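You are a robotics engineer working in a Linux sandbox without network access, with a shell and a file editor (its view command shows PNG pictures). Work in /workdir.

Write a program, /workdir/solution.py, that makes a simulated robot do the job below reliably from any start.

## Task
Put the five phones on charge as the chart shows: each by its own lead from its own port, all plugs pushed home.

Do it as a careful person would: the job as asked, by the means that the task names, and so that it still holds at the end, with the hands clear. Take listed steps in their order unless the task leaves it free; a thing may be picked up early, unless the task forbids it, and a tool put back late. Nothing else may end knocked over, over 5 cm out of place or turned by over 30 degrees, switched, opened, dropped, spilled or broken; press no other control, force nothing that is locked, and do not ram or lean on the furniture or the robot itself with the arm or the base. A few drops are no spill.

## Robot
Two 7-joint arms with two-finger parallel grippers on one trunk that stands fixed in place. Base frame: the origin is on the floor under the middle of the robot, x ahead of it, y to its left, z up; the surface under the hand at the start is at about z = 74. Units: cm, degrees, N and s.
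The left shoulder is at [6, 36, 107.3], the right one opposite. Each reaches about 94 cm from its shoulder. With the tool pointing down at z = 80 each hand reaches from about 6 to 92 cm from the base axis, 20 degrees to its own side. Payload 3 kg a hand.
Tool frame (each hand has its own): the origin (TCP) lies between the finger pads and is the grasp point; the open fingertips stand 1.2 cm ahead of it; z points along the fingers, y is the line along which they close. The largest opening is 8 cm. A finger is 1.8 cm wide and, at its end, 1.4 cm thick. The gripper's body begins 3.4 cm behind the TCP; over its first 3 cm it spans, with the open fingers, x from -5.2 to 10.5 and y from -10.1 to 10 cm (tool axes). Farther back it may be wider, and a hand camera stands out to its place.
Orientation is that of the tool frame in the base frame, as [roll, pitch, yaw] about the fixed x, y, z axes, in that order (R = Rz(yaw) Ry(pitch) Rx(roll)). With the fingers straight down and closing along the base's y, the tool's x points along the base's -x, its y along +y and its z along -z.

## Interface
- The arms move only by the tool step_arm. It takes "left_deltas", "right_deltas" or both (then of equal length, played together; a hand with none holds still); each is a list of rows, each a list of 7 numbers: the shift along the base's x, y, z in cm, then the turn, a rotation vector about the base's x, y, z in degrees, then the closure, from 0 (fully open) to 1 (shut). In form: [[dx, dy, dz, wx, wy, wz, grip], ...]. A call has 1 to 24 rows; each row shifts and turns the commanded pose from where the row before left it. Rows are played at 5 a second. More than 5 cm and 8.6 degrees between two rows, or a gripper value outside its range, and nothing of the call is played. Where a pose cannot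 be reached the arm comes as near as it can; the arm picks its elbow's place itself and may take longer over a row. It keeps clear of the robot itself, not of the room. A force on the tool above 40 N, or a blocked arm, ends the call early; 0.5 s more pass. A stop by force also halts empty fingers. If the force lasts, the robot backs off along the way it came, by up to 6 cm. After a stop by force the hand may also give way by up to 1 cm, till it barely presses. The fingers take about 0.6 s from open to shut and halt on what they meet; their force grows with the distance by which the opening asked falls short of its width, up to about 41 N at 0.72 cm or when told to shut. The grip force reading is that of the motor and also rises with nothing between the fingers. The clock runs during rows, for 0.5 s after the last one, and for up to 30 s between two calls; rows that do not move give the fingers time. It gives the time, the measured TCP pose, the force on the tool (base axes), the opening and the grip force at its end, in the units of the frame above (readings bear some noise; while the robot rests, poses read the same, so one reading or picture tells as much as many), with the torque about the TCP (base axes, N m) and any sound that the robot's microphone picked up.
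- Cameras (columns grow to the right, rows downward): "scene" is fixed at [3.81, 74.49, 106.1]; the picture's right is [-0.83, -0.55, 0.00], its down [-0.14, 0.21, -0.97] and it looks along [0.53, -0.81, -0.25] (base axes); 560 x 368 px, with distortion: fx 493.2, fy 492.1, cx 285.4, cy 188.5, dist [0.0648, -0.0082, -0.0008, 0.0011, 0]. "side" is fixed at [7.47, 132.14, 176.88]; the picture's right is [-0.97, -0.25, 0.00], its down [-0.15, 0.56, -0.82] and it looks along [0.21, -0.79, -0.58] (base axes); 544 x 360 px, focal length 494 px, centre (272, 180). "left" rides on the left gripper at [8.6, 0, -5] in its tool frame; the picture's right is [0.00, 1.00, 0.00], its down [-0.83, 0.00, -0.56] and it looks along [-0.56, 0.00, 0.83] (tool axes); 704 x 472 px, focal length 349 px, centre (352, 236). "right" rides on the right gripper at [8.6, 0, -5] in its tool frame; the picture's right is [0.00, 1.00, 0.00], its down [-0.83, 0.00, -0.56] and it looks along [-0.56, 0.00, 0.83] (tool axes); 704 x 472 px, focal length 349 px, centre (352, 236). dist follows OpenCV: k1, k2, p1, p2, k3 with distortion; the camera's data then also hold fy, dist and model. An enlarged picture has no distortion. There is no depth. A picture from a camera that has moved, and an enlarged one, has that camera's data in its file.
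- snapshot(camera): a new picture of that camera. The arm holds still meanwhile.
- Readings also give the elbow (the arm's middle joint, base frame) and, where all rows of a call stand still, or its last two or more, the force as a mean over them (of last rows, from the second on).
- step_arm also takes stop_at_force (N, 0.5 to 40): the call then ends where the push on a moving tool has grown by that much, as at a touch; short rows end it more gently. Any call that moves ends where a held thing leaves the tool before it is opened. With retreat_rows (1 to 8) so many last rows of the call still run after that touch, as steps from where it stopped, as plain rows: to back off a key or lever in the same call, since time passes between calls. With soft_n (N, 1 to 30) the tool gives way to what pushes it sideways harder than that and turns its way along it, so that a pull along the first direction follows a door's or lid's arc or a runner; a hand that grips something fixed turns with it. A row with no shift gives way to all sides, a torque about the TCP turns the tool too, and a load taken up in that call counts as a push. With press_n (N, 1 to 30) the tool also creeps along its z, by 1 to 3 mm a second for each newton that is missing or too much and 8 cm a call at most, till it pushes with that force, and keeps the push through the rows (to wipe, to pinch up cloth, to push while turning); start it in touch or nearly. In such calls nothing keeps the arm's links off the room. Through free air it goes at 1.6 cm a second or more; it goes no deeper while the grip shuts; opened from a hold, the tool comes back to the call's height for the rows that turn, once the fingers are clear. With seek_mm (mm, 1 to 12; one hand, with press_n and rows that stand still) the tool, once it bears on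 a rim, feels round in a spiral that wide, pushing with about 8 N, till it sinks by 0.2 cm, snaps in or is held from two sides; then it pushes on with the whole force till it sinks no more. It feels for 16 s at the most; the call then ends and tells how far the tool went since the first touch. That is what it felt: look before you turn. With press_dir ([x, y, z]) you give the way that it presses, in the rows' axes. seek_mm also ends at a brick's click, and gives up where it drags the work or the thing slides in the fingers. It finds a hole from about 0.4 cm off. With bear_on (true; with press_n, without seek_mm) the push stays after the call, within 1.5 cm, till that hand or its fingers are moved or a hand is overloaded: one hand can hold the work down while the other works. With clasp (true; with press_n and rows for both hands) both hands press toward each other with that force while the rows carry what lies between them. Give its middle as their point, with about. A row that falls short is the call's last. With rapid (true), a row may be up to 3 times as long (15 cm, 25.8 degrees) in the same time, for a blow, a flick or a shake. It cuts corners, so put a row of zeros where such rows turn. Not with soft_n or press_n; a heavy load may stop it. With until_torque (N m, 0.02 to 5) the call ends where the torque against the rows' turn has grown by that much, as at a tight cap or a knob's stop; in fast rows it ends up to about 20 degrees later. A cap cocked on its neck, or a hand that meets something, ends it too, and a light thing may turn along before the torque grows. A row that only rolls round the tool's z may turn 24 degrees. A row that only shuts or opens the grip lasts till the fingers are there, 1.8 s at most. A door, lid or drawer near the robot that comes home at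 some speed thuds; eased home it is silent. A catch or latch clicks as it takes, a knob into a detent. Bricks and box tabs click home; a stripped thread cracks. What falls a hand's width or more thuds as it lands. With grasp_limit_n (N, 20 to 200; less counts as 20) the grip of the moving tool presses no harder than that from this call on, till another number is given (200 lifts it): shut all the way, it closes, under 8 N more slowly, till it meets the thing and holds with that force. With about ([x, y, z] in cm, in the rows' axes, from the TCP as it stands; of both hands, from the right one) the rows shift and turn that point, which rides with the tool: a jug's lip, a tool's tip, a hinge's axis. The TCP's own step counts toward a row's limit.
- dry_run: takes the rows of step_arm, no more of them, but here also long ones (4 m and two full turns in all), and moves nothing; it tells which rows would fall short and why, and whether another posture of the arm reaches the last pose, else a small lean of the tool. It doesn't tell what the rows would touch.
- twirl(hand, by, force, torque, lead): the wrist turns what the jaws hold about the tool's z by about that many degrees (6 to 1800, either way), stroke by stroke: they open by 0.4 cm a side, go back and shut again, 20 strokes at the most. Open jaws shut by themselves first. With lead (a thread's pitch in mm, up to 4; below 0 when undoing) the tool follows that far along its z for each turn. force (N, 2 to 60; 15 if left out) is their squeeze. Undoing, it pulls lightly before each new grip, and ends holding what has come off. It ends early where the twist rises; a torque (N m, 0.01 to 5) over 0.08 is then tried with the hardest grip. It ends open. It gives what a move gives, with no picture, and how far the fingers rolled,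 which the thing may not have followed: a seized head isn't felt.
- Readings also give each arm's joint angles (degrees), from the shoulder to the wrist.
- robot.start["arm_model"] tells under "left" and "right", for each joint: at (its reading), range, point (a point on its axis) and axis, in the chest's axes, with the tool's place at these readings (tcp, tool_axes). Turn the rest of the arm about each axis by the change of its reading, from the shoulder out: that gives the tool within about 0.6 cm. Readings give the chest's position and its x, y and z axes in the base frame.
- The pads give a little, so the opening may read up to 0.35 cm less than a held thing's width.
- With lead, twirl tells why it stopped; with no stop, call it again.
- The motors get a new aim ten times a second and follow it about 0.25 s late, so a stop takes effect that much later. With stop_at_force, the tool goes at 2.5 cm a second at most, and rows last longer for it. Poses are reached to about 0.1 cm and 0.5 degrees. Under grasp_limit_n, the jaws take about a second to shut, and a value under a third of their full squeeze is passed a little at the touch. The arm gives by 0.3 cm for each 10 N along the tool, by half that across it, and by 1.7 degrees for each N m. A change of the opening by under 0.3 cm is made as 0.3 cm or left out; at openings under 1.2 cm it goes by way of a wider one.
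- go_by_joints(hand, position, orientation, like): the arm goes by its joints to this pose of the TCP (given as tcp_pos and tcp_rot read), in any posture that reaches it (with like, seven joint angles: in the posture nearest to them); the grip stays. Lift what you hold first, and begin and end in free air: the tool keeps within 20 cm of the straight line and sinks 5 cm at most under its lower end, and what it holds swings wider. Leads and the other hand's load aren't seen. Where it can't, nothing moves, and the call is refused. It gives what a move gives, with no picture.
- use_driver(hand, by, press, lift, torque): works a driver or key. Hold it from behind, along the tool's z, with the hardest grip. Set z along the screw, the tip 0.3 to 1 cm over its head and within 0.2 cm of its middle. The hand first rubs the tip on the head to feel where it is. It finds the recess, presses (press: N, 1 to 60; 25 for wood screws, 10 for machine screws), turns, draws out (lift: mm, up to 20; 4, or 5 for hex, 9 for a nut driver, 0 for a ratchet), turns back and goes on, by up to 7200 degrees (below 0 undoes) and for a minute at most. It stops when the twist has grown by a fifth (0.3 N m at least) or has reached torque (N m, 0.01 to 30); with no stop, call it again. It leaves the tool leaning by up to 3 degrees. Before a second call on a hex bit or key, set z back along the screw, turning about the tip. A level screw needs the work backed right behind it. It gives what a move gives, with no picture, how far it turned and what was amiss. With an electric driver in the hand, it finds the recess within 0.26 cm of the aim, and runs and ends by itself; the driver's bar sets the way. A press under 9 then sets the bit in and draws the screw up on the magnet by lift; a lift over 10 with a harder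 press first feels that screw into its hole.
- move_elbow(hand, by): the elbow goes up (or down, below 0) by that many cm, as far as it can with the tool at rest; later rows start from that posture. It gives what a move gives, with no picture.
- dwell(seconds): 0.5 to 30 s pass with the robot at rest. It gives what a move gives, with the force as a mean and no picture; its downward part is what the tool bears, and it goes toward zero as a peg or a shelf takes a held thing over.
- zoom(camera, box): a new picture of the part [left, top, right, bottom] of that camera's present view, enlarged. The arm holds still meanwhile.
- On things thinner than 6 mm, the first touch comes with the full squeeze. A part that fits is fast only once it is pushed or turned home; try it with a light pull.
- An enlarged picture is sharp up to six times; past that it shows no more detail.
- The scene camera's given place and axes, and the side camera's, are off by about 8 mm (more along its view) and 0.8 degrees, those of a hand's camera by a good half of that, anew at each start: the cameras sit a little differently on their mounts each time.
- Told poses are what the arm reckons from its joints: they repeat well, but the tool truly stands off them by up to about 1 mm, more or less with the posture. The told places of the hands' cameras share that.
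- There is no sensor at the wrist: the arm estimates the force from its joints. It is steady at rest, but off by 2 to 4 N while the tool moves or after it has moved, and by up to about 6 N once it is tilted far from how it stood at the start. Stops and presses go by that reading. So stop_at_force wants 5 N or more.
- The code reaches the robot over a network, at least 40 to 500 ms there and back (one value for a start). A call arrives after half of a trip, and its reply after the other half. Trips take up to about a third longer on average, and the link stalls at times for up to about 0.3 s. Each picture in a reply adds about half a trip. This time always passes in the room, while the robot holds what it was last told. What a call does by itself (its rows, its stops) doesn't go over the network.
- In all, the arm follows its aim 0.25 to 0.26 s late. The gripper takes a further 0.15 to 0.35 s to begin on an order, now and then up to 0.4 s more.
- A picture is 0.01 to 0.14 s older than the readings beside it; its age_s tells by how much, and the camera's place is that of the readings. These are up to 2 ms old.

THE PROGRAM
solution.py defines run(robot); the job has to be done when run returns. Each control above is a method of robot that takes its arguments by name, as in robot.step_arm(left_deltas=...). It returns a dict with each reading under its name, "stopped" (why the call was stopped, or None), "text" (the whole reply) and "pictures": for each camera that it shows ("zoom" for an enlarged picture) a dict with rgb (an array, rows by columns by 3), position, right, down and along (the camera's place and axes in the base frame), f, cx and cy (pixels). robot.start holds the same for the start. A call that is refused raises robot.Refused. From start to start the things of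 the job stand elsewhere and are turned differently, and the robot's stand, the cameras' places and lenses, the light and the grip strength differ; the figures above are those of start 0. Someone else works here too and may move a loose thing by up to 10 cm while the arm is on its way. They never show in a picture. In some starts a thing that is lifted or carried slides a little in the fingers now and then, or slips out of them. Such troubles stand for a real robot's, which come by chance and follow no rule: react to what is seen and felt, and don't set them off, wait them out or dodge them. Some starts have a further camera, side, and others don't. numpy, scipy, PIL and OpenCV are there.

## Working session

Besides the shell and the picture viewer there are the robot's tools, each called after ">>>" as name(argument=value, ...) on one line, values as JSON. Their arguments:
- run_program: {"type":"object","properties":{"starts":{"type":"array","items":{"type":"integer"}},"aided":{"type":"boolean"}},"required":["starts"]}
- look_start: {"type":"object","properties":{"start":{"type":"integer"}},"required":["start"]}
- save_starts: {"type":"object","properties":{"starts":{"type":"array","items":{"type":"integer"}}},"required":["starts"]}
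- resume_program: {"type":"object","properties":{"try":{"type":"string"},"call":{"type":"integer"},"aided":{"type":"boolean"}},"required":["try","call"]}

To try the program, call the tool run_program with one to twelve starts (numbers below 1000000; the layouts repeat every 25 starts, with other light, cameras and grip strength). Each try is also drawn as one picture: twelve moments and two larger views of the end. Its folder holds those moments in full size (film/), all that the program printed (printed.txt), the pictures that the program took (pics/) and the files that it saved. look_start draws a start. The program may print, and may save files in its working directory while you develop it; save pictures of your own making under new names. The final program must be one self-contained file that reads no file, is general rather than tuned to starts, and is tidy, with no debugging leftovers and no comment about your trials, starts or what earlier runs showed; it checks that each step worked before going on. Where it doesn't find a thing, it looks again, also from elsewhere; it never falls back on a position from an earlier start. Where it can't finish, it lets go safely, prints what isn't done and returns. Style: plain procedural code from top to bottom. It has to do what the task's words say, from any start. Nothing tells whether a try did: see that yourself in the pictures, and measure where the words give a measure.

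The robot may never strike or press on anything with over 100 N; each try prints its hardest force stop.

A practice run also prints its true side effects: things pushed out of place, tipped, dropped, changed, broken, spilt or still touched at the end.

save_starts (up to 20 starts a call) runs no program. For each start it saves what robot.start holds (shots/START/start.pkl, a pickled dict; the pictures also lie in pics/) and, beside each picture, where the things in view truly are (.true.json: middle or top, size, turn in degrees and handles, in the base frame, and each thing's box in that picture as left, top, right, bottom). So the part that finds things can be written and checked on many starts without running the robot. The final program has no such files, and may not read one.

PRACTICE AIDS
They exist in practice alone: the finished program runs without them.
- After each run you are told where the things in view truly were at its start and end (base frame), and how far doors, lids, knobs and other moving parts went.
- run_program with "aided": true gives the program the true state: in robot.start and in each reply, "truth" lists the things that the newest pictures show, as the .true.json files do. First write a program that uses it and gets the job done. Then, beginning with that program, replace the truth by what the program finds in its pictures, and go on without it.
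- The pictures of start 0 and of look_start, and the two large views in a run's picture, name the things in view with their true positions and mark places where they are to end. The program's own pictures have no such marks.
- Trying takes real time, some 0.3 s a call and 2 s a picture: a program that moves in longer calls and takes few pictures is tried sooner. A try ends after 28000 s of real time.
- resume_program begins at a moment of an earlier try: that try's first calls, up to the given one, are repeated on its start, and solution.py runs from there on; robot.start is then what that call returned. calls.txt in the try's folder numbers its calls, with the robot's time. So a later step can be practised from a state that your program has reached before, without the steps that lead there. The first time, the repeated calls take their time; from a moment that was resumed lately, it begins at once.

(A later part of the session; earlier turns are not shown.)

>>> resume_program(try="runs/031_start8317", call=603, aided=true)

```text
start 8317: the program ran to its end; ended at 1332 s after 278 calls; force stops 0; side effects: none; picture: runs/038_start8317/film.png
truly, at the start (base frame, cm): blue charging lead middle [47.5, 5.3, 74.2]; blue flat plug middle [50.6, -20.8, 74.4], turned -173.0 degrees; blue oval plug middle [44.4, 31.3, 74.4], turned 7.0 degrees; pink charging lead middle [40.3, 2.6, 74.2]; pink flat plug middle [36.9, 28.0, 74.4], turned 1.0 degrees; pink oval plug middle [43.5, -22.6, 74.4], turned 170.0 degrees; white charging lead middle [35.5, -12.8, 74.3]; white flat plug middle [40.3, -38.6, 74.4], turned -171.0 degrees; white oval plug middle [31.0, 12.9, 74.4], turned 8.0 degrees; orange charging lead middle [40.6, -0.6, 74.3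]; orange flat plug middle [43.1, 25.5, 74.4], turned -2.0 degrees; orange oval plug middle [37.1, -26.4, 74.5], turned 172.0 degrees; green charging lead middle [33.0, -4.1, 74.2]; green flat plug middle [33.7, 22.1, 74.4], turned 1.0 degrees; green oval plug middle [32.1, -30.1, 74.4], turned 178.0 degrees; teal cased phone middle [58.8, 14.9, 77.2], turned -90.0 degrees
truly, at the end (base frame, cm): blue charging lead middle [41.6, 2.3, 75.9]; blue flat plug middle [50.3, 4.7, 77.2], turned -90.0 degrees; blue oval plug middle [50.2, 14.9, 77.2], turned -89.0 degrees; pink charging lead middle [37.8, -10.9, 75.1]; pink flat plug middle [50.3, 1.1, 77.2], turned -90.0 degrees; pink oval plug middle [50.2, -19.8, 77.2], turned -90.0 degrees; white charging lead middle [40.4, 5.4, 75.8]; white flat plug middle [50.3, -2.5, 77.2], turned -90.0 degrees; white oval plug middle [50.2, 23.3, 77.2], turned -90.0 degrees; orange charging lead middle [42.2, -16.2, 76.2]; orange flat plug middle [50.3, -6.1, 77.1], turned -90.0 degrees; orange oval plug middle [50.2, -36.6, 77.2], turned -91.0 degrees; green charging lead middle [38.8, -14.3, 75.4]; green flat plug middle [50.3, -9.7, 77.2], turned -90.0 degrees; green oval plug middle [50.2, -28.2, 77.2], turned -90.0 degrees
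{'left': array([ 0.39,  0.21, -1.  , -0.01]), 'right': array([-0.08,  0.19, -1.31,  0.01])}
seated 10 turns 0 t 1331.4 real 327 pressed {('green', 'oval'): 2, ('orange', 'flat'): 1, ('orange', 'oval'): 2, ('white', 'oval'): 2} gaps [ 0.51  0.53  0.    0.    0.03  0.    0.01 -0.29  0.06 -0.34]
```

>>> resume_program(try="runs/031_start7400", call=340, aided=true)

```text
start 7400: the program ran to its end; ended at 796 s after 171 calls; force stops 0; side effects: none; picture: runs/039_start7400/film.png
truly, at the start (base frame, cm): blue charging lead middle [52.0, 7.6, 74.2]; blue flat plug middle [50.7, -18.7, 74.4], turned 177.0 degrees; blue oval plug middle [53.3, 33.7, 74.4], turned -3.0 degrees; pink charging lead middle [55.3, -6.3, 74.2]; pink flat plug middle [54.8, 20.0, 74.4], turned 1.0 degrees; pink oval plug middle [55.8, -32.5, 74.4], turned -179.0 degrees; white charging lead middle [33.7, -3.3, 74.2]; white flat plug middle [36.2, -29.5, 74.4], turned -175.0 degrees; white oval plug middle [31.3, 22.8, 74.4], turned 5.0 degrees; orange charging lead middle [41.0, -19.9, 74.2]; orange flat plug middle [39.2, 6.4, 74.4], turned 4.0 degrees; orange oval plug middle [42.9, -46.0, 74.4], turned -176.0 degrees; green charging lead middle [31.9, -17.9, 74.2]; green flat plug middle [29.9, 8.3, 74.4], turned 10.0 degrees; green oval plug middle [32.2, -44.1, 74.4], turned 180.0 degrees; teal cased phone middle [63.8, 14.9, 77.2], turned -90.0 degrees
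truly, at the end (base frame, cm): blue charging lead middle [47.8, 7.2, 75.5]; blue flat plug middle [55.1, 4.6, 77.2], turned -87.0 degrees; blue oval plug middle [55.2, 14.9, 77.2], turned -90.0 degrees; pink charging lead middle [48.1, -7.7, 76.1]; pink flat plug middle [55.3, 1.1, 77.2], turned -90.0 degrees; pink oval plug middle [54.9, -19.8, 77.2], turned -90.0 degrees; white charging lead middle [43.4, 8.9, 75.3]; white flat plug middle [55.3, -2.5, 77.2], turned -90.0 degrees; white oval plug middle [55.2, 23.4, 77.2], turned -90.0 degrees; orange charging lead middle [45.0, -18.7, 75.2]; orange flat plug middle [55.3, -6.1, 77.2], turned -90.0 degrees; orange oval plug middle [55.2, -36.6, 77.2], turned -90.0 degrees; green charging lead middle [44.7, -13.9, 75.4]; green flat plug middle [55.3, -9.7, 77.2], turned -90.0 degrees; green oval plug middle [55.2, -28.2, 77.2], turned -90.0 degrees
{'left': array([ 0.32, -0.08, -0.95,  0.  ]), 'right': array([ 0.05,  0.15, -0.48, -0.  ])}
seated 10 turns 0 t 795.7 real 249 pressed {('green', 'oval'): 2, ('orange', 'oval'): 2} gaps [ 0.54  0.58  0.02  0.01  0.01 -0.01  0.01 -0.11  0.04  0.01]
```

```bash
cd /workdir && cat runs/038*/log.txt runs/039*/log.txt
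```

```text
[12 1009] GAP 0.525 [('orange oval plug', 50.2, -91.0, 90)]
[16 1012] GAP 0.550 [('green oval plug', 50.2, -91.0, 90)]
[20 1015] GAP 0.010 [('pink oval plug', 50.2, -90.0, 90)]
[24 1020] GAP 0.015 [('green flat plug', 50.3, -90.0, 90)]
[28 1023] GAP 0.180 [('orange flat plug', 50.2, -97.0, 91)]
[32 1026] GAP 0.010 [('white flat plug', 50.3, -90.0, 90)]
[36 1033] GAP 0.020 [('pink flat plug', 50.3, -90.0, 91)]
[40 1037] GAP -0.280 [('blue flat plug', 50.3, -90.0, 90)]
[44 1040] GAP 0.050 [('blue oval plug', 50.2, -89.0, 90)]
[48 1044] GAP 0.065 [('white oval plug', 50.2, -90.0, 90)]
[48 1044] PRESS ('green', 'oval')
[53 1055]    width 1.22
[54 1057]    push 20 False [ 0.05  0.04 -0.02] 1.22
[57 1061] PRESS ('orange', 'flat')
[62 1071]    width 1.52
[63 1074]    push 20 False [ 0.19  0.02 -0.03] 1.5
[66 1078] PRESS ('orange', 'oval')
[71 1086]    width 1.22
[72 1089]    push 20 False [ 0.12  0.03 -0.02] 1.2
[79 1098] GAP 0.500 [('orange oval plug', 50.2, -90.0, 90)]
[83 1102] GAP 0.525 [('green oval plug', 50.2, -90.0, 90)]
[87 1105] GAP 0.000 [('pink oval plug', 50.2, -90.0, 90)]
[91 1109] GAP 0.000 [('green flat plug', 50.3, -90.0, 90)]
[95 1112] GAP 0.010 [('orange flat plug', 50.3, -90.0, 92)]
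[99 1116] GAP 0.000 [('white flat plug', 50.3, -90.0, 90)]
[103 1123] GAP 0.010 [('pink flat plug', 50.3, -90.0, 91)]
[107 1126] GAP -0.290 [('blue flat plug', 50.3, -90.0, 90)]
[111 1130] GAP 0.050 [('blue oval plug', 50.2, -89.0, 90)]
[115 1134] GAP 0.060 [('white oval plug', 50.2, -90.0, 90)]
[115 1134] PRESS ('green', 'oval')
[120 1144]    width 1.2
[121 1147]    push 20 False [0.03 0.   0.04] 1.2
[124 1151] PRESS ('orange', 'oval')
[129 1159]    width 1.2
[130 1161]    push 20 False [0.01 0.04 0.04] 1.2
[137 1171] GAP 0.525 [('orange oval plug', 50.2, -90.0, 90)]
[141 1175] GAP 0.520 [('green oval plug', 50.2, -90.0, 90)]
[145 1179] GAP 0.010 [('pink oval plug', 50.2, -90.0, 90)]
[149 1184] GAP 0.005 [('green flat plug', 50.3, -90.0, 90)]
[153 1187] GAP 0.020 [('orange flat plug', 50.3, -90.0, 92)]
[157 1190] GAP 0.010 [('white flat plug', 50.3, -90.0, 90)]
[161 1196] GAP 0.020 [('pink flat plug', 50.3, -90.0, 91)]
[165 1200] GAP 0.020 [('blue flat plug', 50.3, -90.0, 90)]
[169 1205] GAP 0.060 [('blue oval plug', 50.2, -89.0, 90)]
[173 1208] GAP 0.080 [('white oval plug', 50.2, -90.0, 90)]
[173 1208] PRESS ('white', 'oval')
[178 1219]    width 1.22
[179 1221]    push 20 False [0.03 0.   0.03] 1.22
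[186 1231] GAP 0.510 [('orange oval plug', 50.2, -91.0, 90)]
[190 1236] GAP 0.520 [('green oval plug', 50.2, -90.0, 90)]
[194 1241] GAP 0.010 [('pink oval plug', 50.2, -90.0, 90)]
[198 1245] GAP 0.020 [('green flat plug', 50.3, -90.0, 90)]
[202 1249] GAP 0.005 [('orange flat plug', 50.3, -90.0, 92)]
[206 1252] GAP 0.010 [('white flat plug', 50.3, -90.0, 90)]
[210 1259] GAP 0.020 [('pink flat plug', 50.3, -90.0, 91)]
[214 1262] GAP -0.280 [('blue flat plug', 50.3, -90.0, 90)]
[218 1266] GAP 0.040 [('blue oval plug', 50.2, -89.0, 90)]
[222 1269] GAP 0.100 [('white oval plug', 50.2, -90.0, 91)]
[222 1269] PRESS ('white', 'oval')
[227 1280]    width 1.22
[228 1282]    push 20 False [-0.01  0.05  0.03] 1.22
[235 1292] GAP 0.505 [('orange oval plug', 50.2, -91.0, 90)]
[239 1295] GAP 0.525 [('green oval plug', 50.2, -90.0, 90)]
[243 1300] GAP 0.000 [('pink oval plug', 50.2, -90.0, 90)]
[247 1304] GAP 0.000 [('green flat plug', 50.3, -90.0, 90)]
[251 1307] GAP 0.025 [('orange flat plug', 50.3, -90.0, 92)]
[255 1310] GAP 0.000 [('white flat plug', 50.3, -90.0, 90)]
[259 1317] GAP 0.010 [('pink flat plug', 50.3, -90.0, 91)]
[263 1321] GAP -0.290 [('blue flat plug', 50.3, -90.0, 90)]
[267 1324] GAP 0.060 [('blue oval plug', 50.2, -89.0, 90)]
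[271 1328] GAP -0.340 [('white oval plug', 50.2, -90.0, 91)]
[12 603] GAP 0.530 [('orange oval plug', 55.2, -90.0, 91)]
[16 608] GAP 0.555 [('green oval plug', 55.2, -90.0, 90)]
[20 611] GAP 0.020 [('pink oval plug', 54.9, -90.0, 91)]
[24 615] GAP 0.000 [('green flat plug', 55.3, -90.0, 90)]
[28 618] GAP 0.030 [('orange flat plug', 55.3, -90.0, 90)]
[32 621] GAP -0.010 [('white flat plug', 55.3, -90.0, 90)]
[36 628] GAP 0.010 [('pink flat plug', 55.3, -90.0, 91)]
[40 632] GAP -0.120 [('blue flat plug', 55.1, -87.0, 90)]
[44 636] GAP 0.050 [('blue oval plug', 55.2, -90.0, 91)]
[48 639] GAP 0.040 [('white oval plug', 55.2, -90.0, 90)]
[48 639] PRESS ('green', 'oval')
[53 650]    width 1.22
[54 653]    push 20 False [0.02 0.01 0.06] 1.22
[57 657] PRESS ('orange', 'oval')
[62 665]    width 1.18
[63 668]    push 20 False [-0.03 -0.01  0.11] 1.18
[70 678] GAP 0.545 [('orange oval plug', 55.2, -90.0, 90)]
[74 683] GAP 0.550 [('green oval plug', 55.2, -90.0, 90)]
[78 686] GAP 0.020 [('pink oval plug', 54.9, -90.0, 91)]
[82 691] GAP 0.000 [('green flat plug', 55.3, -90.0, 90)]
[86 695] GAP -0.010 [('orange flat plug', 55.3, -90.0, 90)]
[90 698] GAP 0.000 [('white flat plug', 55.3, -90.0, 90)]
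[94 705] GAP 0.000 [('pink flat plug', 55.3, -90.0, 91)]
[98 709] GAP -0.100 [('blue flat plug', 55.1, -87.0, 90)]
[102 714] GAP 0.035 [('blue oval plug', 55.2, -90.0, 91)]
[106 718] GAP 0.020 [('white oval plug', 55.2, -90.0, 90)]
[106 718] PRESS ('green', 'oval')
[111 729]    width 1.22
[112 732]    push 20 False [-0.04  0.03  0.02] 1.22
[115 736] PRESS ('orange', 'oval')
[120 744]    width 1.22
[121 746]    push 20 False [ 0.01  0.02 -0.08] 1.22
[128 756] GAP 0.540 [('orange oval plug', 55.2, -90.0, 90)]
[132 761] GAP 0.575 [('green oval plug', 55.2, -90.0, 90)]
[136 765] GAP 0.020 [('pink oval plug', 54.9, -90.0, 91)]
[140 768] GAP 0.010 [('green flat plug', 55.3, -90.0, 90)]
[144 772] GAP 0.005 [('orange flat plug', 55.3, -90.0, 90)]
[148 775] GAP -0.010 [('white flat plug', 55.3, -90.0, 90)]
[152 781] GAP 0.010 [('pink flat plug', 55.3, -90.0, 91)]
[156 784] GAP -0.110 [('blue flat plug', 55.1, -87.0, 90)]
[160 788] GAP 0.045 [('blue oval plug', 55.2, -90.0, 91)]
[164 792] GAP 0.010 [('white oval plug', 55.2, -90.0, 90)]
```

```bash
cd /workdir && cat > gv.py <<'E'
import glob,pickle,sys,numpy as np,cv2
from PIL import Image
import solution as S
ims=[]
for f in sys.argv[1:]:
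    pic,s,kind,t=pickle.load(open(f,'rb'))
    pts=S.grid_points(s[0]+np.arange(1.2,-4,-0.015),s[1]+np.arange(2.1,-2.1,-0.015),77.6)
    im=np.ascontiguousarray(np.nan_to_num(S.sample(pic['rgb'],S.project(pic,pts))).astype(np.uint8))
    cv2.putText(im,'%.2f %s'%(S.seat_gap.__closure__ is None and S.seat_gap(pic,s,kind),f[-8:-4]),(5,340),0,0.6,(255,0,0),2)
    ims.append(im)
while len(ims)%5: ims.append(ims[0]*0)
Image.fromarray(np.vstack([np.hstack(ims[k:k+5]) for k in range(0,len(ims),5)])).save('view/a.png')
E
python3 build.py final; python3 gv.py runs/038*/g0{12,16,40,48}.pkl runs/038*/g{222,271}.pkl runs/039*/g0{12,16,40,44}.pkl
```

```text
1473 lines
```

View /workdir/view/a.png

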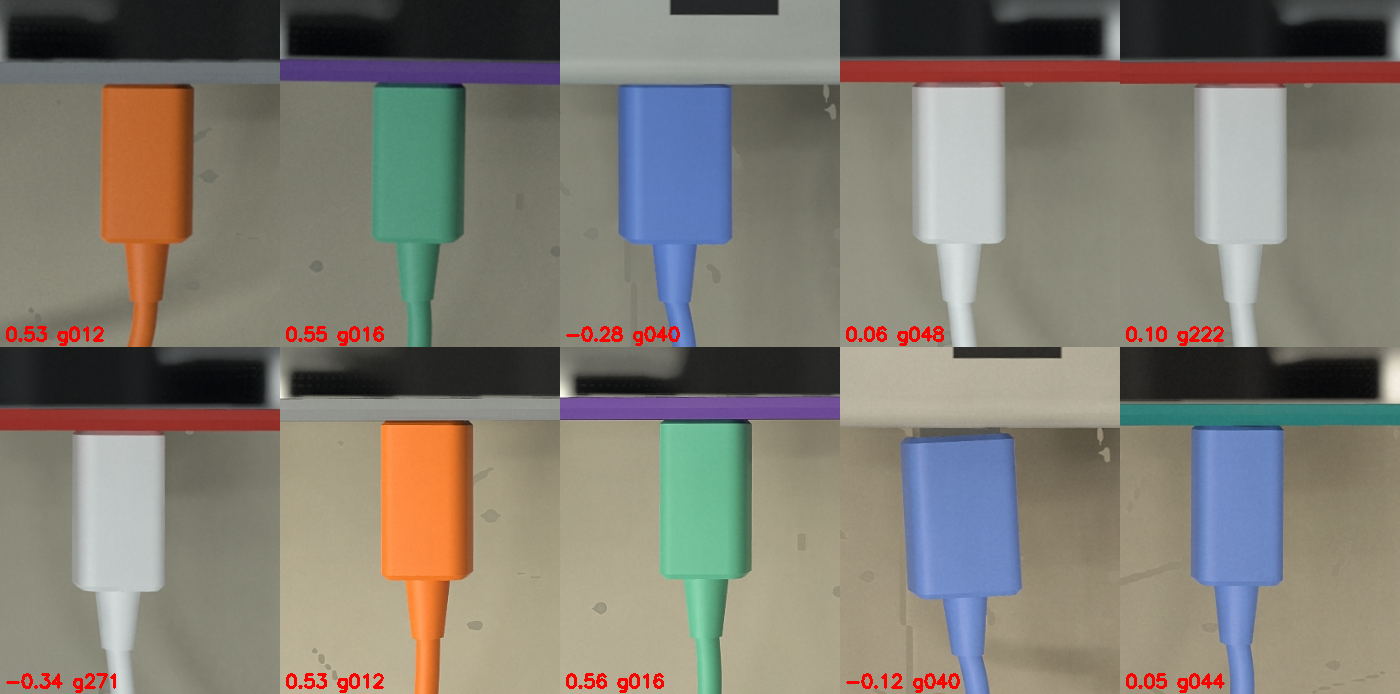

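```bash
cd /workdir && python3 - <<'E'
from ed import sub, subfn
subfn('src/g_run.py','seat_gap','''
def seat_gap(pic, socket, kind):
    """How far a plug's body stands off its socket's face, in a picture taken along that face. The face is found by
    the edges beside the plug: its own, and in a phone that of the screen, a border's width behind it."""
    step, half = 0.01, PLUGS[kind]["width"] / 2
    along, across = np.arange(-4.4, 1.0, step), np.arange(-half - 1.3, half + 1.3, step)
    top = np.nan_to_num(sample(pic["rgb"], project(pic, laid_out(socket + 0.4 * UP, 0, along, across))))
    top = cv2.GaussianBlur(np.log(top + 12), (0, 0), 1.5)
    body, beside = top[:, np.abs(across) < half - 0.1], top[:, np.abs(across) > half + 0.5].mean(1)
    edges = np.linalg.norm(np.gradient(beside, axis=0), axis=1)
    edges += 2 * np.interp(along + PLUGS[kind]["border"], along, edges)
    face = np.argmax(edges * (np.abs(along + 0.2) < 0.65))
    inside = face - int(0.8 * BODY / step)
    plug, table = np.median(body[inside:inside + 60], axis=(0, 1)), np.median(beside[:inside], axis=0)
    alike = np.linalg.norm(body - plug, axis=2) < np.linalg.norm(body - table, axis=2)
    back = inside - np.median(np.cumprod(alike[inside::-1], axis=0).sum(0))
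    return float((face - back) * step - BODY)
''')
E
python3 build.py final; cat > gt.py <<'E'
import glob,pickle,sys,numpy as np,collections
import solution as S
for d in sorted(glob.glob(sys.argv[1])):
    R=collections.defaultdict(list)
    for f in sorted(glob.glob(d+'/g*.pkl')):
        pic,s,kind,t=pickle.load(open(f,'rb')); R[round(s[1]),kind].append('%.2f'%S.seat_gap(pic,s,kind)+(f'({t[0][2]:.0f},{t[0][3]})' if t and (abs(abs(t[0][2])-90)>1 or abs(t[0][3]-90)>1) else ''))
    print(d,' | '.join(k[1][0]+' '+' '.join(v) for k,v in sorted(R.items())))
E
python3 gt.py 'runs/03[89]*'
```

```text
1474 lines
runs/038_start8317 o 0.53 0.51 0.53 0.52 0.51 | o 0.56 0.54 0.53 0.53 0.54 | o 0.01 0.00 0.00 0.02 0.00 | f 0.03 0.01 0.01 0.02 0.01 | f 0.19(-97,91) 0.01(-90,92) 0.03(-90,92) 0.01(-90,92) 0.03(-90,92) | f 0.01 0.00 0.02 0.02 0.01 | f 0.02 0.02 0.02 0.02 0.02 | f 0.01 0.00 0.01 0.01 0.01 | o 0.04 0.05 0.05 0.04 0.06 | o 0.06 0.05 0.07 0.07 0.03
runs/039_start7400 o 0.54 0.56 0.54 | o 0.55 0.55 0.55 | o 0.02 0.02 0.03 | f 0.00 0.00 0.01 | f 0.01 0.00 0.01 | f -0.01 -0.01 -0.01 | f 0.01 0.01 0.00 | f 0.19(-87,90) 0.18(-87,90) 0.18(-87,90) | o 0.03 0.03 0.04 | o 0.02 0.01 0.01
```

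```bash
cd /workdir && python3 - <<'E'
from ed import sub, subfn
subfn('src/g_run.py','seat_gap','''
def seat_gap(pic, socket, kind):
    """How far a plug's body stands off its socket's face, in a picture taken along that face. The face is found by
    the edges beside the plug: its own, and in a phone that of the screen, a border's width behind it."""
    step, half = 0.01, PLUGS[kind]["width"] / 2
    along, across = np.arange(-4.4, 1.0, step), np.arange(-half - 1.3, half + 1.3, step)
    top = np.nan_to_num(sample(pic["rgb"], project(pic, laid_out(socket + 0.4 * UP, 0, along, across))))
    top = cv2.GaussianBlur(np.log(top + 12), (0, 0), 1.5)
    body, beside = top[:, np.abs(across) < half + 0.4], top[:, np.abs(across) > half + 0.5].mean(1)
    edges = np.linalg.norm(np.gradient(beside, axis=0), axis=1)
    edges += 2 * np.interp(along + PLUGS[kind]["border"], along, edges)
    face = np.argmax(edges * (np.abs(along + 0.2) < 0.65))
    inside = face - int(0.8 * BODY / step)
    plug = np.median(top[inside:inside + 60, np.abs(across) < 0.4], axis=(0, 1))
    alike = np.linalg.norm(body - plug, axis=2) < np.linalg.norm(body - np.median(beside[:inside], axis=0), axis=2)
    runs = np.cumprod(alike[inside::-1], axis=0).sum(0) * step
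    shoulder = np.percentile(runs[runs > 0.2], 42) if (runs > 0.2).any() else np.inf
    return float((face - inside) * step + shoulder - BODY)
''')
E
python3 build.py final; python3 gt.py 'runs/03[89]*'
```

```text
1475 lines
runs/038_start8317 o 0.00 0.00 0.01 0.01 0.00 | o 0.05 0.02 0.02 0.00 0.00 | o 0.01 0.00 0.00 0.02 0.00 | f 0.01 0.00 0.00 0.01 0.00 | f 0.17(-97,91) 0.00(-90,92) 0.02(-90,92) 0.00(-90,92) 0.01(-90,92) | f 0.01 0.00 0.01 0.01 0.01 | f 0.01 0.01 0.02 0.02 0.02 | f 0.01 0.00 0.01 0.01 0.01 | o 0.04 0.05 0.05 0.04 0.05 | o 0.05 0.05 0.05 0.02 0.03
runs/039_start7400 o 0.01 0.02 0.01 | o 0.01 0.01 0.01 | o 0.02 0.02 0.02 | f -0.01 -0.01 0.00 | f 0.00 -0.01 0.00 | f -0.01 -0.02 -0.01 | f 0.01 0.00 0.00 | f 0.18(-87,90) 0.17(-87,90) 0.17(-87,90) | o 0.03 0.02 0.03 | o 0.02 0.02 0.01
```

```bash
cd /workdir && python3 build.py dev
```

```text
1579 lines
```

>>> run_program(starts=[8600,8701,8806,8915,9017,9121,9223,9324,9418,9511,9607,9716], aided=true)

```text
start 8600: the program ran to its end; ended at 848 s after 576 calls; force stops 2, the hardest at 40 N; side effects: none; picture: runs/040_start8600/film.png
truly, at the start (base frame, cm): blue charging lead middle [52.0, 7.6, 74.2]; blue flat plug middle [50.7, -18.7, 74.4], turned 177.0 degrees; blue oval plug middle [53.3, 33.7, 74.4], turned -3.0 degrees; pink charging lead middle [55.3, -6.3, 74.2]; pink flat plug middle [54.8, 20.0, 74.4], turned 1.0 degrees; pink oval plug middle [55.8, -32.5, 74.4], turned -179.0 degrees; white charging lead middle [33.7, -3.3, 74.2]; white flat plug middle [36.2, -29.5, 74.4], turned -175.0 degrees; white oval plug middle [31.3, 22.8, 74.4], turned 5.0 degrees; orange charging lead middle [41.0, -19.9, 74.2]; orange flat plug middle [39.2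, 6.4, 74.4], turned 4.0 degrees; orange oval plug middle [42.9, -46.0, 74.4], turned -176.0 degrees; green charging lead middle [31.9, -17.9, 74.2]; green flat plug middle [29.9, 8.3, 74.4], turned 10.0 degrees; green oval plug middle [32.2, -44.1, 74.4], turned 180.0 degrees; purple cased phone middle [63.8, -28.3, 77.2], turned -90.0 degrees
truly, at the end (base frame, cm): blue charging lead middle [45.4, 6.7, 75.6]; blue flat plug middle [55.3, 4.7, 77.2], turned -90.0 degrees; blue oval plug middle [55.2, 15.0, 77.2], turned -90.0 degrees; pink charging lead middle [47.1, -7.7, 76.5]; pink flat plug middle [55.3, 1.1, 77.1], turned -90.0 degrees; pink oval plug middle [55.2, -19.8, 77.1], turned 90.0 degrees; white charging lead middle [43.4, 8.5, 75.4]; white flat plug middle [55.3, -2.5, 77.2], turned -90.0 degrees; white oval plug middle [55.2, 23.3, 77.2], turned -90.0 degrees; orange charging lead middle [45.8, -17.3, 75.6]; orange flat plug middle [55.3, -6.1, 77.2], turned -90.0 degrees; orange oval plug middle [55.2, -36.7, 77.2], turned -90.0 degrees; green charging lead middle [45.0, -14.8, 75.5]; green flat plug middle [55.3, -9.7, 77.2], turned -90.0 degrees; green oval plug middle [55.2, -28.3, 77.2], turned -90.0 degrees
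seated 10 turns 20 t 847.9 real 1432 pressed {('white', 'flat'): 1} gaps [ 0.    0.   -0.02  0.    0.    0.   -0.01 -0.01  0.01  0.02]

start 8701: the program ran to its end; ended at 661 s after 374 calls; force stops 0; side effects: none; picture: runs/040_start8701/film.png
truly, at the start (base frame, cm): blue charging lead middle [55.5, 9.1, 74.2]; blue flat plug middle [57.2, -17.1, 74.4], turned -177.0 degrees; blue oval plug middle [54.7, 35.3, 74.4], turned 3.0 degrees; pink charging lead middle [48.8, -3.6, 74.2]; pink flat plug middle [47.5, 22.6, 74.4], turned 3.0 degrees; pink oval plug middle [50.1, -29.8, 74.4], turned -177.0 degrees; white charging lead middle [33.7, 18.3, 74.2]; white flat plug middle [35.9, -7.9, 74.4], turned -174.0 degrees; white oval plug middle [31.9, 44.5, 74.4], turned 4.0 degrees; orange charging lead middle [42.3, 1.1, 74.2]; orange flat plug middle [41.6, 27.4, 74.4], turned 2.0 degrees; orange oval plug middle [43.1, -25.1, 74.4], turned -178.0 degrees; green charging lead middle [33.9, -4.3, 74.2]; green flat plug middle [33.0, 22.0, 74.4], turned 1.0 degrees; green oval plug middle [34.9, -30.5, 74.4], turned -178.0 degrees; red cased phone middle [63.8, 33.3, 77.2], turned -90.0 degrees
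truly, at the end (base frame, cm): blue charging lead middle [47.2, 12.8, 75.8]; blue flat plug middle [55.2, 14.7, 77.2], turned -90.0 degrees; blue oval plug middle [55.2, 24.9, 77.2], turned 90.0 degrees; pink charging lead middle [42.6, -0.9, 75.1]; pink flat plug middle [55.3, 11.1, 77.2], turned -90.0 degrees; pink oval plug middle [55.2, -9.9, 77.2], turned -90.0 degrees; white charging lead middle [43.9, 17.3, 75.4]; white flat plug middle [55.3, 7.5, 77.2], turned -90.0 degrees; white oval plug middle [55.2, 33.3, 77.2], turned -90.0 degrees; orange charging lead middle [44.5, -9.2, 75.3]; orange flat plug middle [55.3, 3.9, 77.2], turned -90.0 degrees; orange oval plug middle [55.2, -26.7, 77.2], turned -90.0 degrees; green charging lead middle [43.9, -4.4, 75.6]; green flat plug middle [55.3, 0.3, 77.2], turned -90.0 degrees; green oval plug middle [55.2, -18.3, 77.2], turned -90.0 degrees
seated 10 turns 14 t 661.0 real 1001 pressed {} gaps [-0.04 -0.02 -0.03  0.01  0.01  0.01  0.01  0.07  0.02  0.02]

start 8806: the program ran to its end; ended at 441 s after 307 calls; force stops 0; side effects: none; picture: runs/040_start8806/film.png
truly, at the start (base frame, cm): blue charging lead middle [42.7, 2.9, 74.3]; blue flat plug middle [45.9, -22.8, 74.5], turned 178.0 degrees; blue oval plug middle [40.0, 28.8, 74.4], turned 6.0 degrees; pink charging lead middle [47.1, -7.0, 74.2]; pink flat plug middle [50.8, 19.0, 74.4], turned -7.0 degrees; pink oval plug middle [43.7, -32.9, 74.4], turned 174.0 degrees; white charging lead middle [45.3, 10.0, 74.3]; white flat plug middle [50.4, -15.6, 74.4], turned -176.0 degrees; white oval plug middle [39.8, 35.6, 74.4], turned 12.0 degrees; orange charging lead middle [44.7, -0.5, 74.3]; orange flat plug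 middle [51.1, 25.0, 74.4], turned -14.0 degrees; orange oval plug middle [38.4, -25.8, 74.5], turned 168.0 degrees; green charging lead middle [38.2, -17.8, 74.2]; green flat plug middle [31.5, 7.7, 74.4], turned 15.0 degrees; green oval plug middle [45.0, -43.0, 74.4], turned -165.0 degrees; purple cased phone middle [63.8, -23.3, 77.2], turned -90.0 degrees
truly, at the end (base frame, cm): blue charging lead middle [44.0, 9.1, 75.6]; blue flat plug middle [55.3, 9.7, 77.2], turned -90.0 degrees; blue oval plug middle [55.2, 19.9, 77.2], turned -90.0 degrees; pink charging lead middle [43.7, -4.6, 75.1]; pink flat plug middle [55.3, 6.1, 77.2], turned -90.0 degrees; pink oval plug middle [55.2, -15.0, 77.2], turned -90.0 degrees; white charging lead middle [44.1, 12.3, 75.3]; white flat plug middle [55.3, 2.5, 77.2], turned -90.0 degrees; white oval plug middle [55.2, 28.3, 77.2], turned -90.0 degrees; orange charging lead middle [45.5, -12.8, 75.7]; orange flat plug middle [55.3, -1.1, 77.2], turned -90.0 degrees; orange oval plug middle [55.2, -31.7, 77.2], turned -90.0 degrees; green charging lead middle [43.3, -11.1, 75.4]; green flat plug middle [55.3, -4.7, 77.2], turned -90.0 degrees; green oval plug middle [55.2, -23.3, 77.2], turned -90.0 degrees
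seated 10 turns 10 t 440.6 real 772 pressed {} gaps [-0.03  0.01 -0.01 -0.01 -0.02 -0.01  0.    0.01  0.03  0.02]

start 8915: the program ran to its end; ended at 609 s after 373 calls; force stops 0; side effects: none; picture: runs/040_start8915/film.png
truly, at the start (base frame, cm): blue charging lead middle [50.5, -19.7, 74.2]; blue flat plug middle [51.9, -46.0, 74.4], turned -177.0 degrees; blue oval plug middle [49.1, 6.4, 74.4], turned 3.0 degrees; pink charging lead middle [40.8, -3.3, 74.2]; pink flat plug middle [39.4, 23.0, 74.4], turned 3.0 degrees; pink oval plug middle [43.6, -29.2, 74.4], turned -167.0 degrees; white charging lead middle [41.9, -16.3, 74.3]; white flat plug middle [40.7, -42.5, 74.4], turned -175.0 degrees; white oval plug middle [43.9, 9.8, 74.4], turned -4.0 degrees; orange charging lead middle [47.5, -5.1, 74.2]; orange flat plug middle [46.4, 21.1, 74.4], turned 3.0 degrees; orange oval plug middle [48.8, -31.3, 74.4], turned -177.0 degrees; green charging lead middle [32.4, -25.4, 74.2]; green flat plug middle [29.0, 0.6, 74.4], turned 8.0 degrees; green oval plug middle [36.0, -51.4, 74.4], turned -172.0 degrees; teal cased phone middle [58.8, 9.9, 77.2], turned -90.0 degrees
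truly, at the end (base frame, cm): blue charging lead middle [41.1, -2.6, 75.7]; blue flat plug middle [50.3, -0.3, 77.2], turned -90.0 degrees; blue oval plug middle [50.2, 9.9, 77.2], turned -90.0 degrees; pink charging lead middle [37.6, -13.2, 75.2]; pink flat plug middle [50.3, -3.9, 77.2], turned -90.0 degrees; pink oval plug middle [50.2, -24.9, 77.2], turned -90.0 degrees; white charging lead middle [40.4, 0.6, 75.4]; white flat plug middle [50.3, -7.5, 77.2], turned -90.0 degrees; white oval plug middle [50.2, 18.3, 77.2], turned -90.0 degrees; orange charging lead middle [40.5, -22.9, 75.5]; orange flat plug middle [50.3, -11.1, 77.2], turned -90.0 degrees; orange oval plug middle [50.2, -41.7, 77.2], turned 90.0 degrees; green charging lead middle [37.6, -22.1, 75.4]; green flat plug middle [50.3, -14.7, 77.2], turned -90.0 degrees; green oval plug middle [50.2, -33.2, 77.2], turned -90.0 degrees
seated 10 turns 14 t 609.4 real 1055 pressed {} gaps [-0.01  0.   -0.05 -0.02 -0.02 -0.02 -0.03 -0.03  0.03  0.04]

start 9017: the program ran to its end; ended at 597 s after 393 calls; force stops 0; side effects: none; picture: runs/040_start9017/film.png
truly, at the start (base frame, cm): blue charging lead middle [47.5, 5.3, 74.2]; blue flat plug middle [50.6, -20.8, 74.4], turned -173.0 degrees; blue oval plug middle [44.4, 31.3, 74.4], turned 7.0 degrees; pink charging lead middle [40.3, 2.6, 74.2]; pink flat plug middle [36.9, 28.0, 74.4], turned 1.0 degrees; pink oval plug middle [43.5, -22.6, 74.4], turned 170.0 degrees; white charging lead middle [35.5, -12.8, 74.3]; white flat plug middle [40.3, -38.6, 74.4], turned -171.0 degrees; white oval plug middle [31.0, 12.9, 74.4], turned 8.0 degrees; orange charging lead middle [40.6, -0.6, 74.3]; orange flat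 plug middle [43.1, 25.5, 74.4], turned -2.0 degrees; orange oval plug middle [37.1, -26.5, 74.5], turned 172.0 degrees; green charging lead middle [33.0, -4.1, 74.2]; green flat plug middle [33.7, 22.1, 74.4], turned 1.0 degrees; green oval plug middle [32.1, -30.1, 74.4], turned 178.0 degrees; teal cased phone middle [58.8, 14.9, 77.2], turned -90.0 degrees
truly, at the end (base frame, cm): blue charging lead middle [44.0, 2.3, 75.8]; blue flat plug middle [50.3, 4.7, 77.2], turned -90.0 degrees; blue oval plug middle [50.2, 14.9, 77.2], turned 90.0 degrees; pink charging lead middle [37.9, -7.1, 75.1]; pink flat plug middle [50.3, 1.1, 77.2], turned -90.0 degrees; pink oval plug middle [50.2, -19.9, 77.2], turned -90.0 degrees; white charging lead middle [41.3, 4.6, 75.9]; white flat plug middle [50.3, -2.5, 77.2], turned -90.0 degrees; white oval plug middle [50.2, 23.2, 77.1], turned -89.0 degrees; orange charging lead middle [41.9, -16.7, 76.1]; orange flat plug middle [50.3, -6.1, 77.2], turned -90.0 degrees; orange oval plug middle [50.2, -36.7, 77.2], turned 90.0 degrees; green charging lead middle [40.6, -18.6, 75.6]; green flat plug middle [50.3, -9.7, 77.2], turned -90.0 degrees; green oval plug middle [50.2, -28.3, 77.2], turned -90.0 degrees
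seated 10 turns 15 t 596.7 real 1081 pressed {} gaps [ 0.    0.01  0.   -0.01 -0.01 -0.01  0.01  0.02  0.03  0.03]

start 9121: the program ran to its end; ended at 610 s after 351 calls; force stops 1, the hardest at 40 N; side effects: none; picture: runs/040_start9121/film.png
truly, at the start (base frame, cm): blue charging lead middle [61.9, 7.4, 74.3]; blue flat plug middle [57.6, -18.5, 74.5], turned 168.0 degrees; blue oval plug middle [65.4, 33.4, 74.4], turned -7.0 degrees; pink charging lead middle [69.5, -12.0, 74.2]; pink flat plug middle [68.5, 14.3, 74.4], turned 2.0 degrees; pink oval plug middle [70.5, -38.2, 74.4], turned -178.0 degrees; white charging lead middle [46.3, -3.5, 74.2]; white flat plug middle [45.2, -29.8, 74.4], turned 178.0 degrees; white oval plug middle [47.5, 22.7, 74.4], turned -3.0 degrees; orange charging lead middle [58.6, -7.1, 74.2]; orange flat plug middle [57.3, 19.2, 74.4], turned 4.0 degrees; orange oval plug middle [60.4, -33.2, 74.4], turned -177.0 degrees; green charging lead middle [52.2, -20.3, 74.3]; green flat plug middle [45.6, 5.1, 74.5], turned 16.0 degrees; green oval plug middle [58.2, -45.8, 74.4], turned -167.0 degrees; red cased phone middle [78.8, 23.3, 77.2], turned -90.0 degrees
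truly, at the end (base frame, cm): blue charging lead middle [58.4, 6.2, 75.4]; blue flat plug middle [70.3, 4.7, 77.2], turned -90.0 degrees; blue oval plug middle [70.2, 14.9, 77.2], turned -90.0 degrees; pink charging lead middle [57.9, -10.6, 75.1]; pink flat plug middle [70.3, 1.1, 77.2], turned -90.0 degrees; pink oval plug middle [70.2, -19.9, 77.2], turned -90.0 degrees; white charging lead middle [58.0, 9.7, 75.4]; white flat plug middle [70.3, -2.5, 77.2], turned -90.0 degrees; white oval plug middle [70.2, 23.3, 77.2], turned -90.0 degrees; orange charging lead middle [61.5, -16.9, 76.0]; orange flat plug middle [70.3, -6.1, 77.2], turned -90.0 degrees; orange oval plug middle [70.2, -36.6, 77.2], turned -91.0 degrees; green charging lead middle [59.8, -13.5, 75.6]; green flat plug middle [70.3, -9.7, 77.2], turned -90.0 degrees; green oval plug middle [70.2, -28.3, 77.2], turned -90.0 degrees
seated 10 turns 13 t 610.2 real 924 pressed {} gaps [ 0.01  0.01  0.01 -0.03 -0.01 -0.01  0.02  0.03  0.03  0.03]

start 9223: the program ran to its end; ended at 654 s after 437 calls; force stops 1, the hardest at 40 N; side effects: none; picture: runs/040_start9223/film.png
truly, at the start (base frame, cm): blue charging lead middle [47.1, 4.9, 74.2]; blue flat plug middle [47.3, -21.1, 74.4], turned 170.0 degrees; blue oval plug middle [46.5, 30.9, 74.4], turned 1.0 degrees; pink charging lead middle [49.1, 15.0, 74.3]; pink flat plug middle [51.4, 40.8, 74.4], turned -7.0 degrees; pink oval plug middle [44.2, -10.3, 74.4], turned 167.0 degrees; white charging lead middle [30.2, 17.5, 74.2]; white flat plug middle [33.4, -8.6, 74.4], turned -174.0 degrees; white oval plug middle [27.5, 43.6, 74.4], turned 5.0 degrees; orange charging lead middle [34.9, 14.3, 74.2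]; orange flat plug middle [32.6, 40.5, 74.4], turned 5.0 degrees; orange oval plug middle [37.4, -11.7, 74.4], turned -175.0 degrees; green charging lead middle [31.3, -4.1, 74.2]; green flat plug middle [27.4, 21.9, 74.4], turned 9.0 degrees; green oval plug middle [35.5, -29.9, 74.4], turned -171.0 degrees; purple cased phone middle [58.8, -13.3, 77.2], turned -90.0 degrees
truly, at the end (base frame, cm): blue charging lead middle [39.6, 18.6, 75.5]; blue flat plug middle [50.3, 19.7, 77.2], turned -90.0 degrees; blue oval plug middle [50.2, 29.9, 77.2], turned -90.0 degrees; pink charging lead middle [37.9, 7.2, 75.2]; pink flat plug middle [50.3, 16.1, 77.2], turned -90.0 degrees; pink oval plug middle [50.2, -5.0, 77.2], turned -90.0 degrees; white charging lead middle [38.9, 22.4, 75.5]; white flat plug middle [50.3, 12.5, 77.2], turned -90.0 degrees; white oval plug middle [50.2, 38.3, 77.2], turned -90.0 degrees; orange charging lead middle [39.5, -3.6, 75.6]; orange flat plug middle [50.3, 8.9, 77.2], turned -90.0 degrees; orange oval plug middle [50.2, -21.7, 77.2], turned -90.0 degrees; green charging lead middle [38.9, -0.6, 75.4]; green flat plug middle [50.3, 5.3, 77.2], turned -90.0 degrees; green oval plug middle [50.2, -13.3, 77.2], turned -90.0 degrees
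seated 10 turns 15 t 653.7 real 1024 pressed {('orange', 'flat'): 1} gaps [-0.01 -0.01  0.   -0.04 -0.04 -0.04 -0.04 -0.03  0.02  0.  ]

start 9324: the program ran to its end; ended at 668 s after 433 calls; force stops 0; side effects: none; picture: runs/040_start9324/film.png
truly, at the start (base frame, cm): blue charging lead middle [43.9, 10.4, 74.3]; blue flat plug middle [46.6, -15.6, 74.4], turned -172.0 degrees; blue oval plug middle [41.8, 36.3, 74.4], turned 4.0 degrees; pink charging lead middle [43.9, 5.8, 74.3]; pink flat plug middle [46.0, 31.6, 74.4], turned 4.0 degrees; pink oval plug middle [42.9, -20.0, 74.5], turned -170.0 degrees; white charging lead middle [28.2, 7.6, 74.3]; white flat plug middle [31.7, -18.2, 74.4], turned -168.0 degrees; white oval plug middle [26.3, 33.6, 74.4], turned 8.0 degrees; orange charging lead middle [43.3, -10.5, 74.2]; orange flat plug middle [47.2, 15.5, 74.4], turned -1.0 degrees; orange oval plug middle [39.6, -36.4, 74.4], turned 170.0 degrees; green charging lead middle [31.7, 1.8, 74.2]; green flat plug middle [35.8, 27.2, 74.4], turned -8.0 degrees; green oval plug middle [28.2, -23.1, 74.4], turned -168.0 degrees; purple cased phone middle [58.8, -18.3, 77.2], turned -90.0 degrees
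truly, at the end (base frame, cm): blue charging lead middle [39.1, 14.1, 75.7]; blue flat plug middle [50.3, 14.7, 77.2], turned -90.0 degrees; blue oval plug middle [50.2, 24.9, 77.2], turned -90.0 degrees; pink charging lead middle [38.6, 3.0, 75.1]; pink flat plug middle [50.3, 11.1, 77.2], turned -90.0 degrees; pink oval plug middle [50.2, -9.9, 77.2], turned -90.0 degrees; white charging lead middle [38.0, 20.0, 75.4]; white flat plug middle [50.3, 7.5, 77.2], turned -90.0 degrees; white oval plug middle [50.2, 33.4, 77.2], turned -90.0 degrees; orange charging lead middle [40.0, -8.2, 75.8]; orange flat plug middle [50.3, 3.9, 77.2], turned -90.0 degrees; orange oval plug middle [50.2, -26.7, 77.2], turned -90.0 degrees; green charging lead middle [38.6, -5.2, 75.3]; green flat plug middle [50.3, 0.3, 77.2], turned -90.0 degrees; green oval plug middle [50.2, -18.3, 77.2], turned -90.0 degrees
seated 10 turns 18 t 667.8 real 1167 pressed {} gaps [ 0.01  0.   -0.01 -0.06 -0.04 -0.03 -0.02  0.   -0.03 -0.01]

start 9418: the program ran to its end; ended at 659 s after 412 calls; force stops 0; side effects: none; picture: runs/040_start9418/film.png
truly, at the start (base frame, cm): blue charging lead middle [62.8, 6.1, 74.3]; blue flat plug middle [68.4, -19.5, 74.4], turned -169.0 degrees; blue oval plug middle [57.9, 31.8, 74.4], turned 7.0 degrees; pink charging lead middle [63.1, -2.2, 74.4]; pink flat plug middle [67.0, 23.7, 74.7], turned -9.0 degrees; pink oval plug middle [59.7, -28.1, 74.4], turned 172.0 degrees; white charging lead middle [60.3, 9.6, 74.3]; white flat plug middle [57.1, -16.2, 74.4], turned 172.0 degrees; white oval plug middle [63.0, 35.4, 74.4], turned 3.0 degrees; orange charging lead middle [66.1, 7.0, 74.2]; orange flat plug middle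 [67.7, 33.0, 74.4], turned -3.0 degrees; orange oval plug middle [64.9, -18.9, 74.4], turned -176.0 degrees; green charging lead middle [51.0, -12.4, 74.2]; green flat plug middle [47.2, 13.6, 74.4], turned 9.0 degrees; green oval plug middle [55.0, -38.3, 74.4], turned -171.0 degrees; teal cased phone middle [78.8, 19.9, 77.2], turned -90.0 degrees
truly, at the end (base frame, cm): blue charging lead middle [64.6, 10.9, 75.4]; blue flat plug middle [70.3, 9.7, 77.2], turned -90.0 degrees; blue oval plug middle [70.2, 19.9, 77.2], turned -90.0 degrees; pink charging lead middle [57.8, -4.9, 75.1]; pink flat plug middle [70.3, 6.1, 77.2], turned -90.0 degrees; pink oval plug middle [70.2, -14.9, 77.2], turned -90.0 degrees; white charging lead middle [60.1, 12.8, 75.4]; white flat plug middle [70.3, 2.5, 77.2], turned -90.0 degrees; white oval plug middle [70.2, 28.3, 77.2], turned -90.0 degrees; orange charging lead middle [63.7, -10.8, 76.0]; orange flat plug middle [70.3, -1.1, 77.2], turned -90.0 degrees; orange oval plug middle [70.2, -31.7, 77.1], turned -91.0 degrees; green charging lead middle [59.2, -9.5, 75.7]; green flat plug middle [70.3, -4.7, 77.2], turned -90.0 degrees; green oval plug middle [70.2, -23.3, 77.2], turned -90.0 degrees
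seated 10 turns 12 t 659.4 real 1020 pressed {('blue', 'flat'): 1, ('orange', 'oval'): 1} gaps [-0.01  0.    0.   -0.02 -0.03 -0.01  0.    0.    0.04  0.04]

start 9511: the program ran to its end; ended at 585 s after 380 calls; force stops 0; side effects: none; picture: runs/040_start9511/film.png
truly, at the start (base frame, cm): blue charging lead middle [61.1, 12.6, 74.3]; blue flat plug middle [58.7, -12.5, 74.5], turned 154.0 degrees; blue oval plug middle [58.5, 38.4, 74.4], turned 1.0 degrees; pink charging lead middle [61.2, -4.6, 74.2]; pink flat plug middle [56.5, 21.0, 74.4], turned 8.0 degrees; pink oval plug middle [65.1, -30.2, 74.4], turned -173.0 degrees; white charging lead middle [50.7, 15.9, 74.3]; white flat plug middle [47.2, -10.1, 74.4], turned 173.0 degrees; white oval plug middle [53.8, 41.9, 74.4], turned -7.0 degrees; orange charging lead middle [50.1, 10.2, 74.2]; orange flat plug middle [49.7, 36.0, 74.4], turned -6.0 degrees; orange oval plug middle [50.6, -15.7, 74.4], turned -180.0 degrees; green charging lead middle [40.9, -6.0, 74.2]; green flat plug middle [41.6, 20.3, 74.4], turned -1.0 degrees; green oval plug middle [40.4, -32.2, 74.4], turned 179.0 degrees; purple cased phone middle [73.8, -18.3, 77.2], turned -90.0 degrees
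truly, at the end (base frame, cm): blue charging lead middle [60.8, 16.5, 75.3]; blue flat plug middle [65.3, 14.7, 77.2], turned -90.0 degrees; blue oval plug middle [65.2, 24.9, 77.2], turned -90.0 degrees; pink charging lead middle [59.9, -2.3, 75.1]; pink flat plug middle [65.3, 11.1, 77.2], turned -90.0 degrees; pink oval plug middle [65.2, -9.9, 77.2], turned -90.0 degrees; white charging lead middle [53.4, 19.1, 75.1]; white flat plug middle [65.3, 7.5, 77.2], turned -90.0 degrees; white oval plug middle [65.2, 33.4, 77.2], turned -90.0 degrees; orange charging lead middle [56.5, -7.0, 75.7]; orange flat plug middle [65.3, 3.9, 77.2], turned -90.0 degrees; orange oval plug middle [65.2, -26.7, 77.2], turned -90.0 degrees; green charging lead middle [55.2, -4.5, 75.4]; green flat plug middle [65.3, 0.3, 77.2], turned -90.0 degrees; green oval plug middle [65.2, -18.3, 77.2], turned -90.0 degrees
seated 10 turns 11 t 585.1 real 912 pressed {('white', 'flat'): 1} gaps [-0.03 -0.03 -0.05  0.   -0.03 -0.02 -0.02 -0.01  0.01  0.01]

start 9607: the program ran to its end; ended at 919 s after 562 calls; force stops 0; side effects: none; picture: runs/040_start9607/film.png
truly, at the start (base frame, cm): blue charging lead middle [57.8, -7.9, 74.2]; blue flat plug middle [59.2, -34.2, 74.4], turned -177.0 degrees; blue oval plug middle [56.4, 18.2, 74.4], turned 3.0 degrees; pink charging lead middle [55.2, -15.8, 74.3]; pink flat plug middle [58.2, 10.3, 74.5], turned -11.0 degrees; pink oval plug middle [53.7, -41.9, 74.4], turned 177.0 degrees; white charging lead middle [46.3, 0.3, 74.2]; white flat plug middle [43.4, -25.8, 74.4], turned 174.0 degrees; white oval plug middle [49.4, 26.4, 74.4], turned -7.0 degrees; orange charging lead middle [47.1, -7.1, 74.2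]; orange flat plug middle [46.3, 19.1, 74.4], turned 2.0 degrees; orange oval plug middle [48.0, -33.3, 74.4], turned -178.0 degrees; green charging lead middle [47.7, -7.8, 74.2]; green flat plug middle [52.0, 18.1, 74.4], turned -9.0 degrees; green oval plug middle [43.7, -33.7, 74.4], turned 171.0 degrees; red cased phone middle [73.8, 18.3, 77.2], turned -90.0 degrees
truly, at the end (base frame, cm): blue charging lead middle [54.8, -0.1, 75.5]; blue flat plug middle [65.3, -0.2, 77.2], turned -90.0 degrees; blue oval plug middle [65.2, 9.9, 77.2], turned -90.0 degrees; pink charging lead middle [52.4, -14.8, 75.1]; pink flat plug middle [65.3, -3.9, 77.2], turned -90.0 degrees; pink oval plug middle [65.2, -25.0, 77.2], turned -90.0 degrees; white charging lead middle [53.9, 2.6, 75.4]; white flat plug middle [65.3, -7.5, 77.2], turned -90.0 degrees; white oval plug middle [65.2, 18.3, 77.2], turned -90.0 degrees; orange charging lead middle [55.3, -23.2, 75.8]; orange flat plug middle [65.3, -11.1, 77.2], turned -90.0 degrees; orange oval plug middle [65.2, -41.6, 77.2], turned -90.0 degrees; green charging lead middle [53.3, -20.8, 75.4]; green flat plug middle [65.3, -14.7, 77.2], turned -90.0 degrees; green oval plug middle [65.2, -33.3, 77.2], turned -90.0 degrees
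seated 10 turns 15 t 918.8 real 1403 pressed {('blue', 'flat'): 2} gaps [-0.03 -0.02 -0.03 -0.03 -0.03 -0.03 -0.03 -0.09  0.04  0.02]

start 9716: the program ran to its end; ended at 738 s after 439 calls; force stops 3, the hardest at 40 N; side effects: none; picture: runs/040_start9716/film.png
truly, at the start (base frame, cm): blue charging lead middle [51.3, 7.5, 74.2]; blue flat plug middle [50.2, -18.8, 74.4], turned 178.0 degrees; blue oval plug middle [52.4, 33.7, 74.4], turned -2.0 degrees; pink charging lead middle [59.5, -4.0, 74.2]; pink flat plug middle [58.2, 22.2, 74.4], turned -1.0 degrees; pink oval plug middle [61.4, -30.0, 74.4], turned -177.0 degrees; white charging lead middle [38.4, -2.8, 74.2]; white flat plug middle [35.3, -28.8, 74.4], turned 173.0 degrees; white oval plug middle [41.6, 23.2, 74.4], turned -7.0 degrees; orange charging lead middle [56.4, -13.5, 74.3]; orange flat plug middle [62.0, 12.2, 74.4], turned -14.0 degrees; orange oval plug middle [51.8, -39.3, 74.4], turned 170.0 degrees; green charging lead middle [42.9, -4.3, 74.2]; green flat plug middle [45.5, 21.8, 74.4], turned -6.0 degrees; green oval plug middle [40.4, -30.4, 74.4], turned 174.0 degrees; teal cased phone middle [68.8, 14.9, 77.2], turned -90.0 degrees
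truly, at the end (base frame, cm): blue charging lead middle [48.1, 6.7, 75.3]; blue flat plug middle [60.3, 4.7, 77.2], turned -90.0 degrees; blue oval plug middle [60.2, 14.9, 77.2], turned -90.0 degrees; pink charging lead middle [47.6, -10.6, 75.2]; pink flat plug middle [60.3, 1.1, 77.2], turned -90.0 degrees; pink oval plug middle [60.2, -19.9, 77.2], turned -90.0 degrees; white charging lead middle [48.0, 9.6, 75.5]; white flat plug middle [60.3, -2.5, 77.2], turned -90.0 degrees; white oval plug middle [60.2, 23.3, 77.2], turned -90.0 degrees; orange charging lead middle [52.3, -16.6, 75.6]; orange flat plug middle [60.3, -6.1, 77.2], turned -90.0 degrees; orange oval plug middle [60.2, -36.7, 77.2], turned -90.0 degrees; green charging lead middle [50.5, -13.1, 75.3]; green flat plug middle [60.3, -9.7, 77.2], turned -90.0 degrees; green oval plug middle [60.2, -28.3, 77.2], turned -90.0 degrees
seated 10 turns 18 t 738.3 real 1131 pressed {} gaps [-0.03 -0.02 -0.02 -0.02 -0.02 -0.01  0.01 -0.01  0.03  0.02]
```

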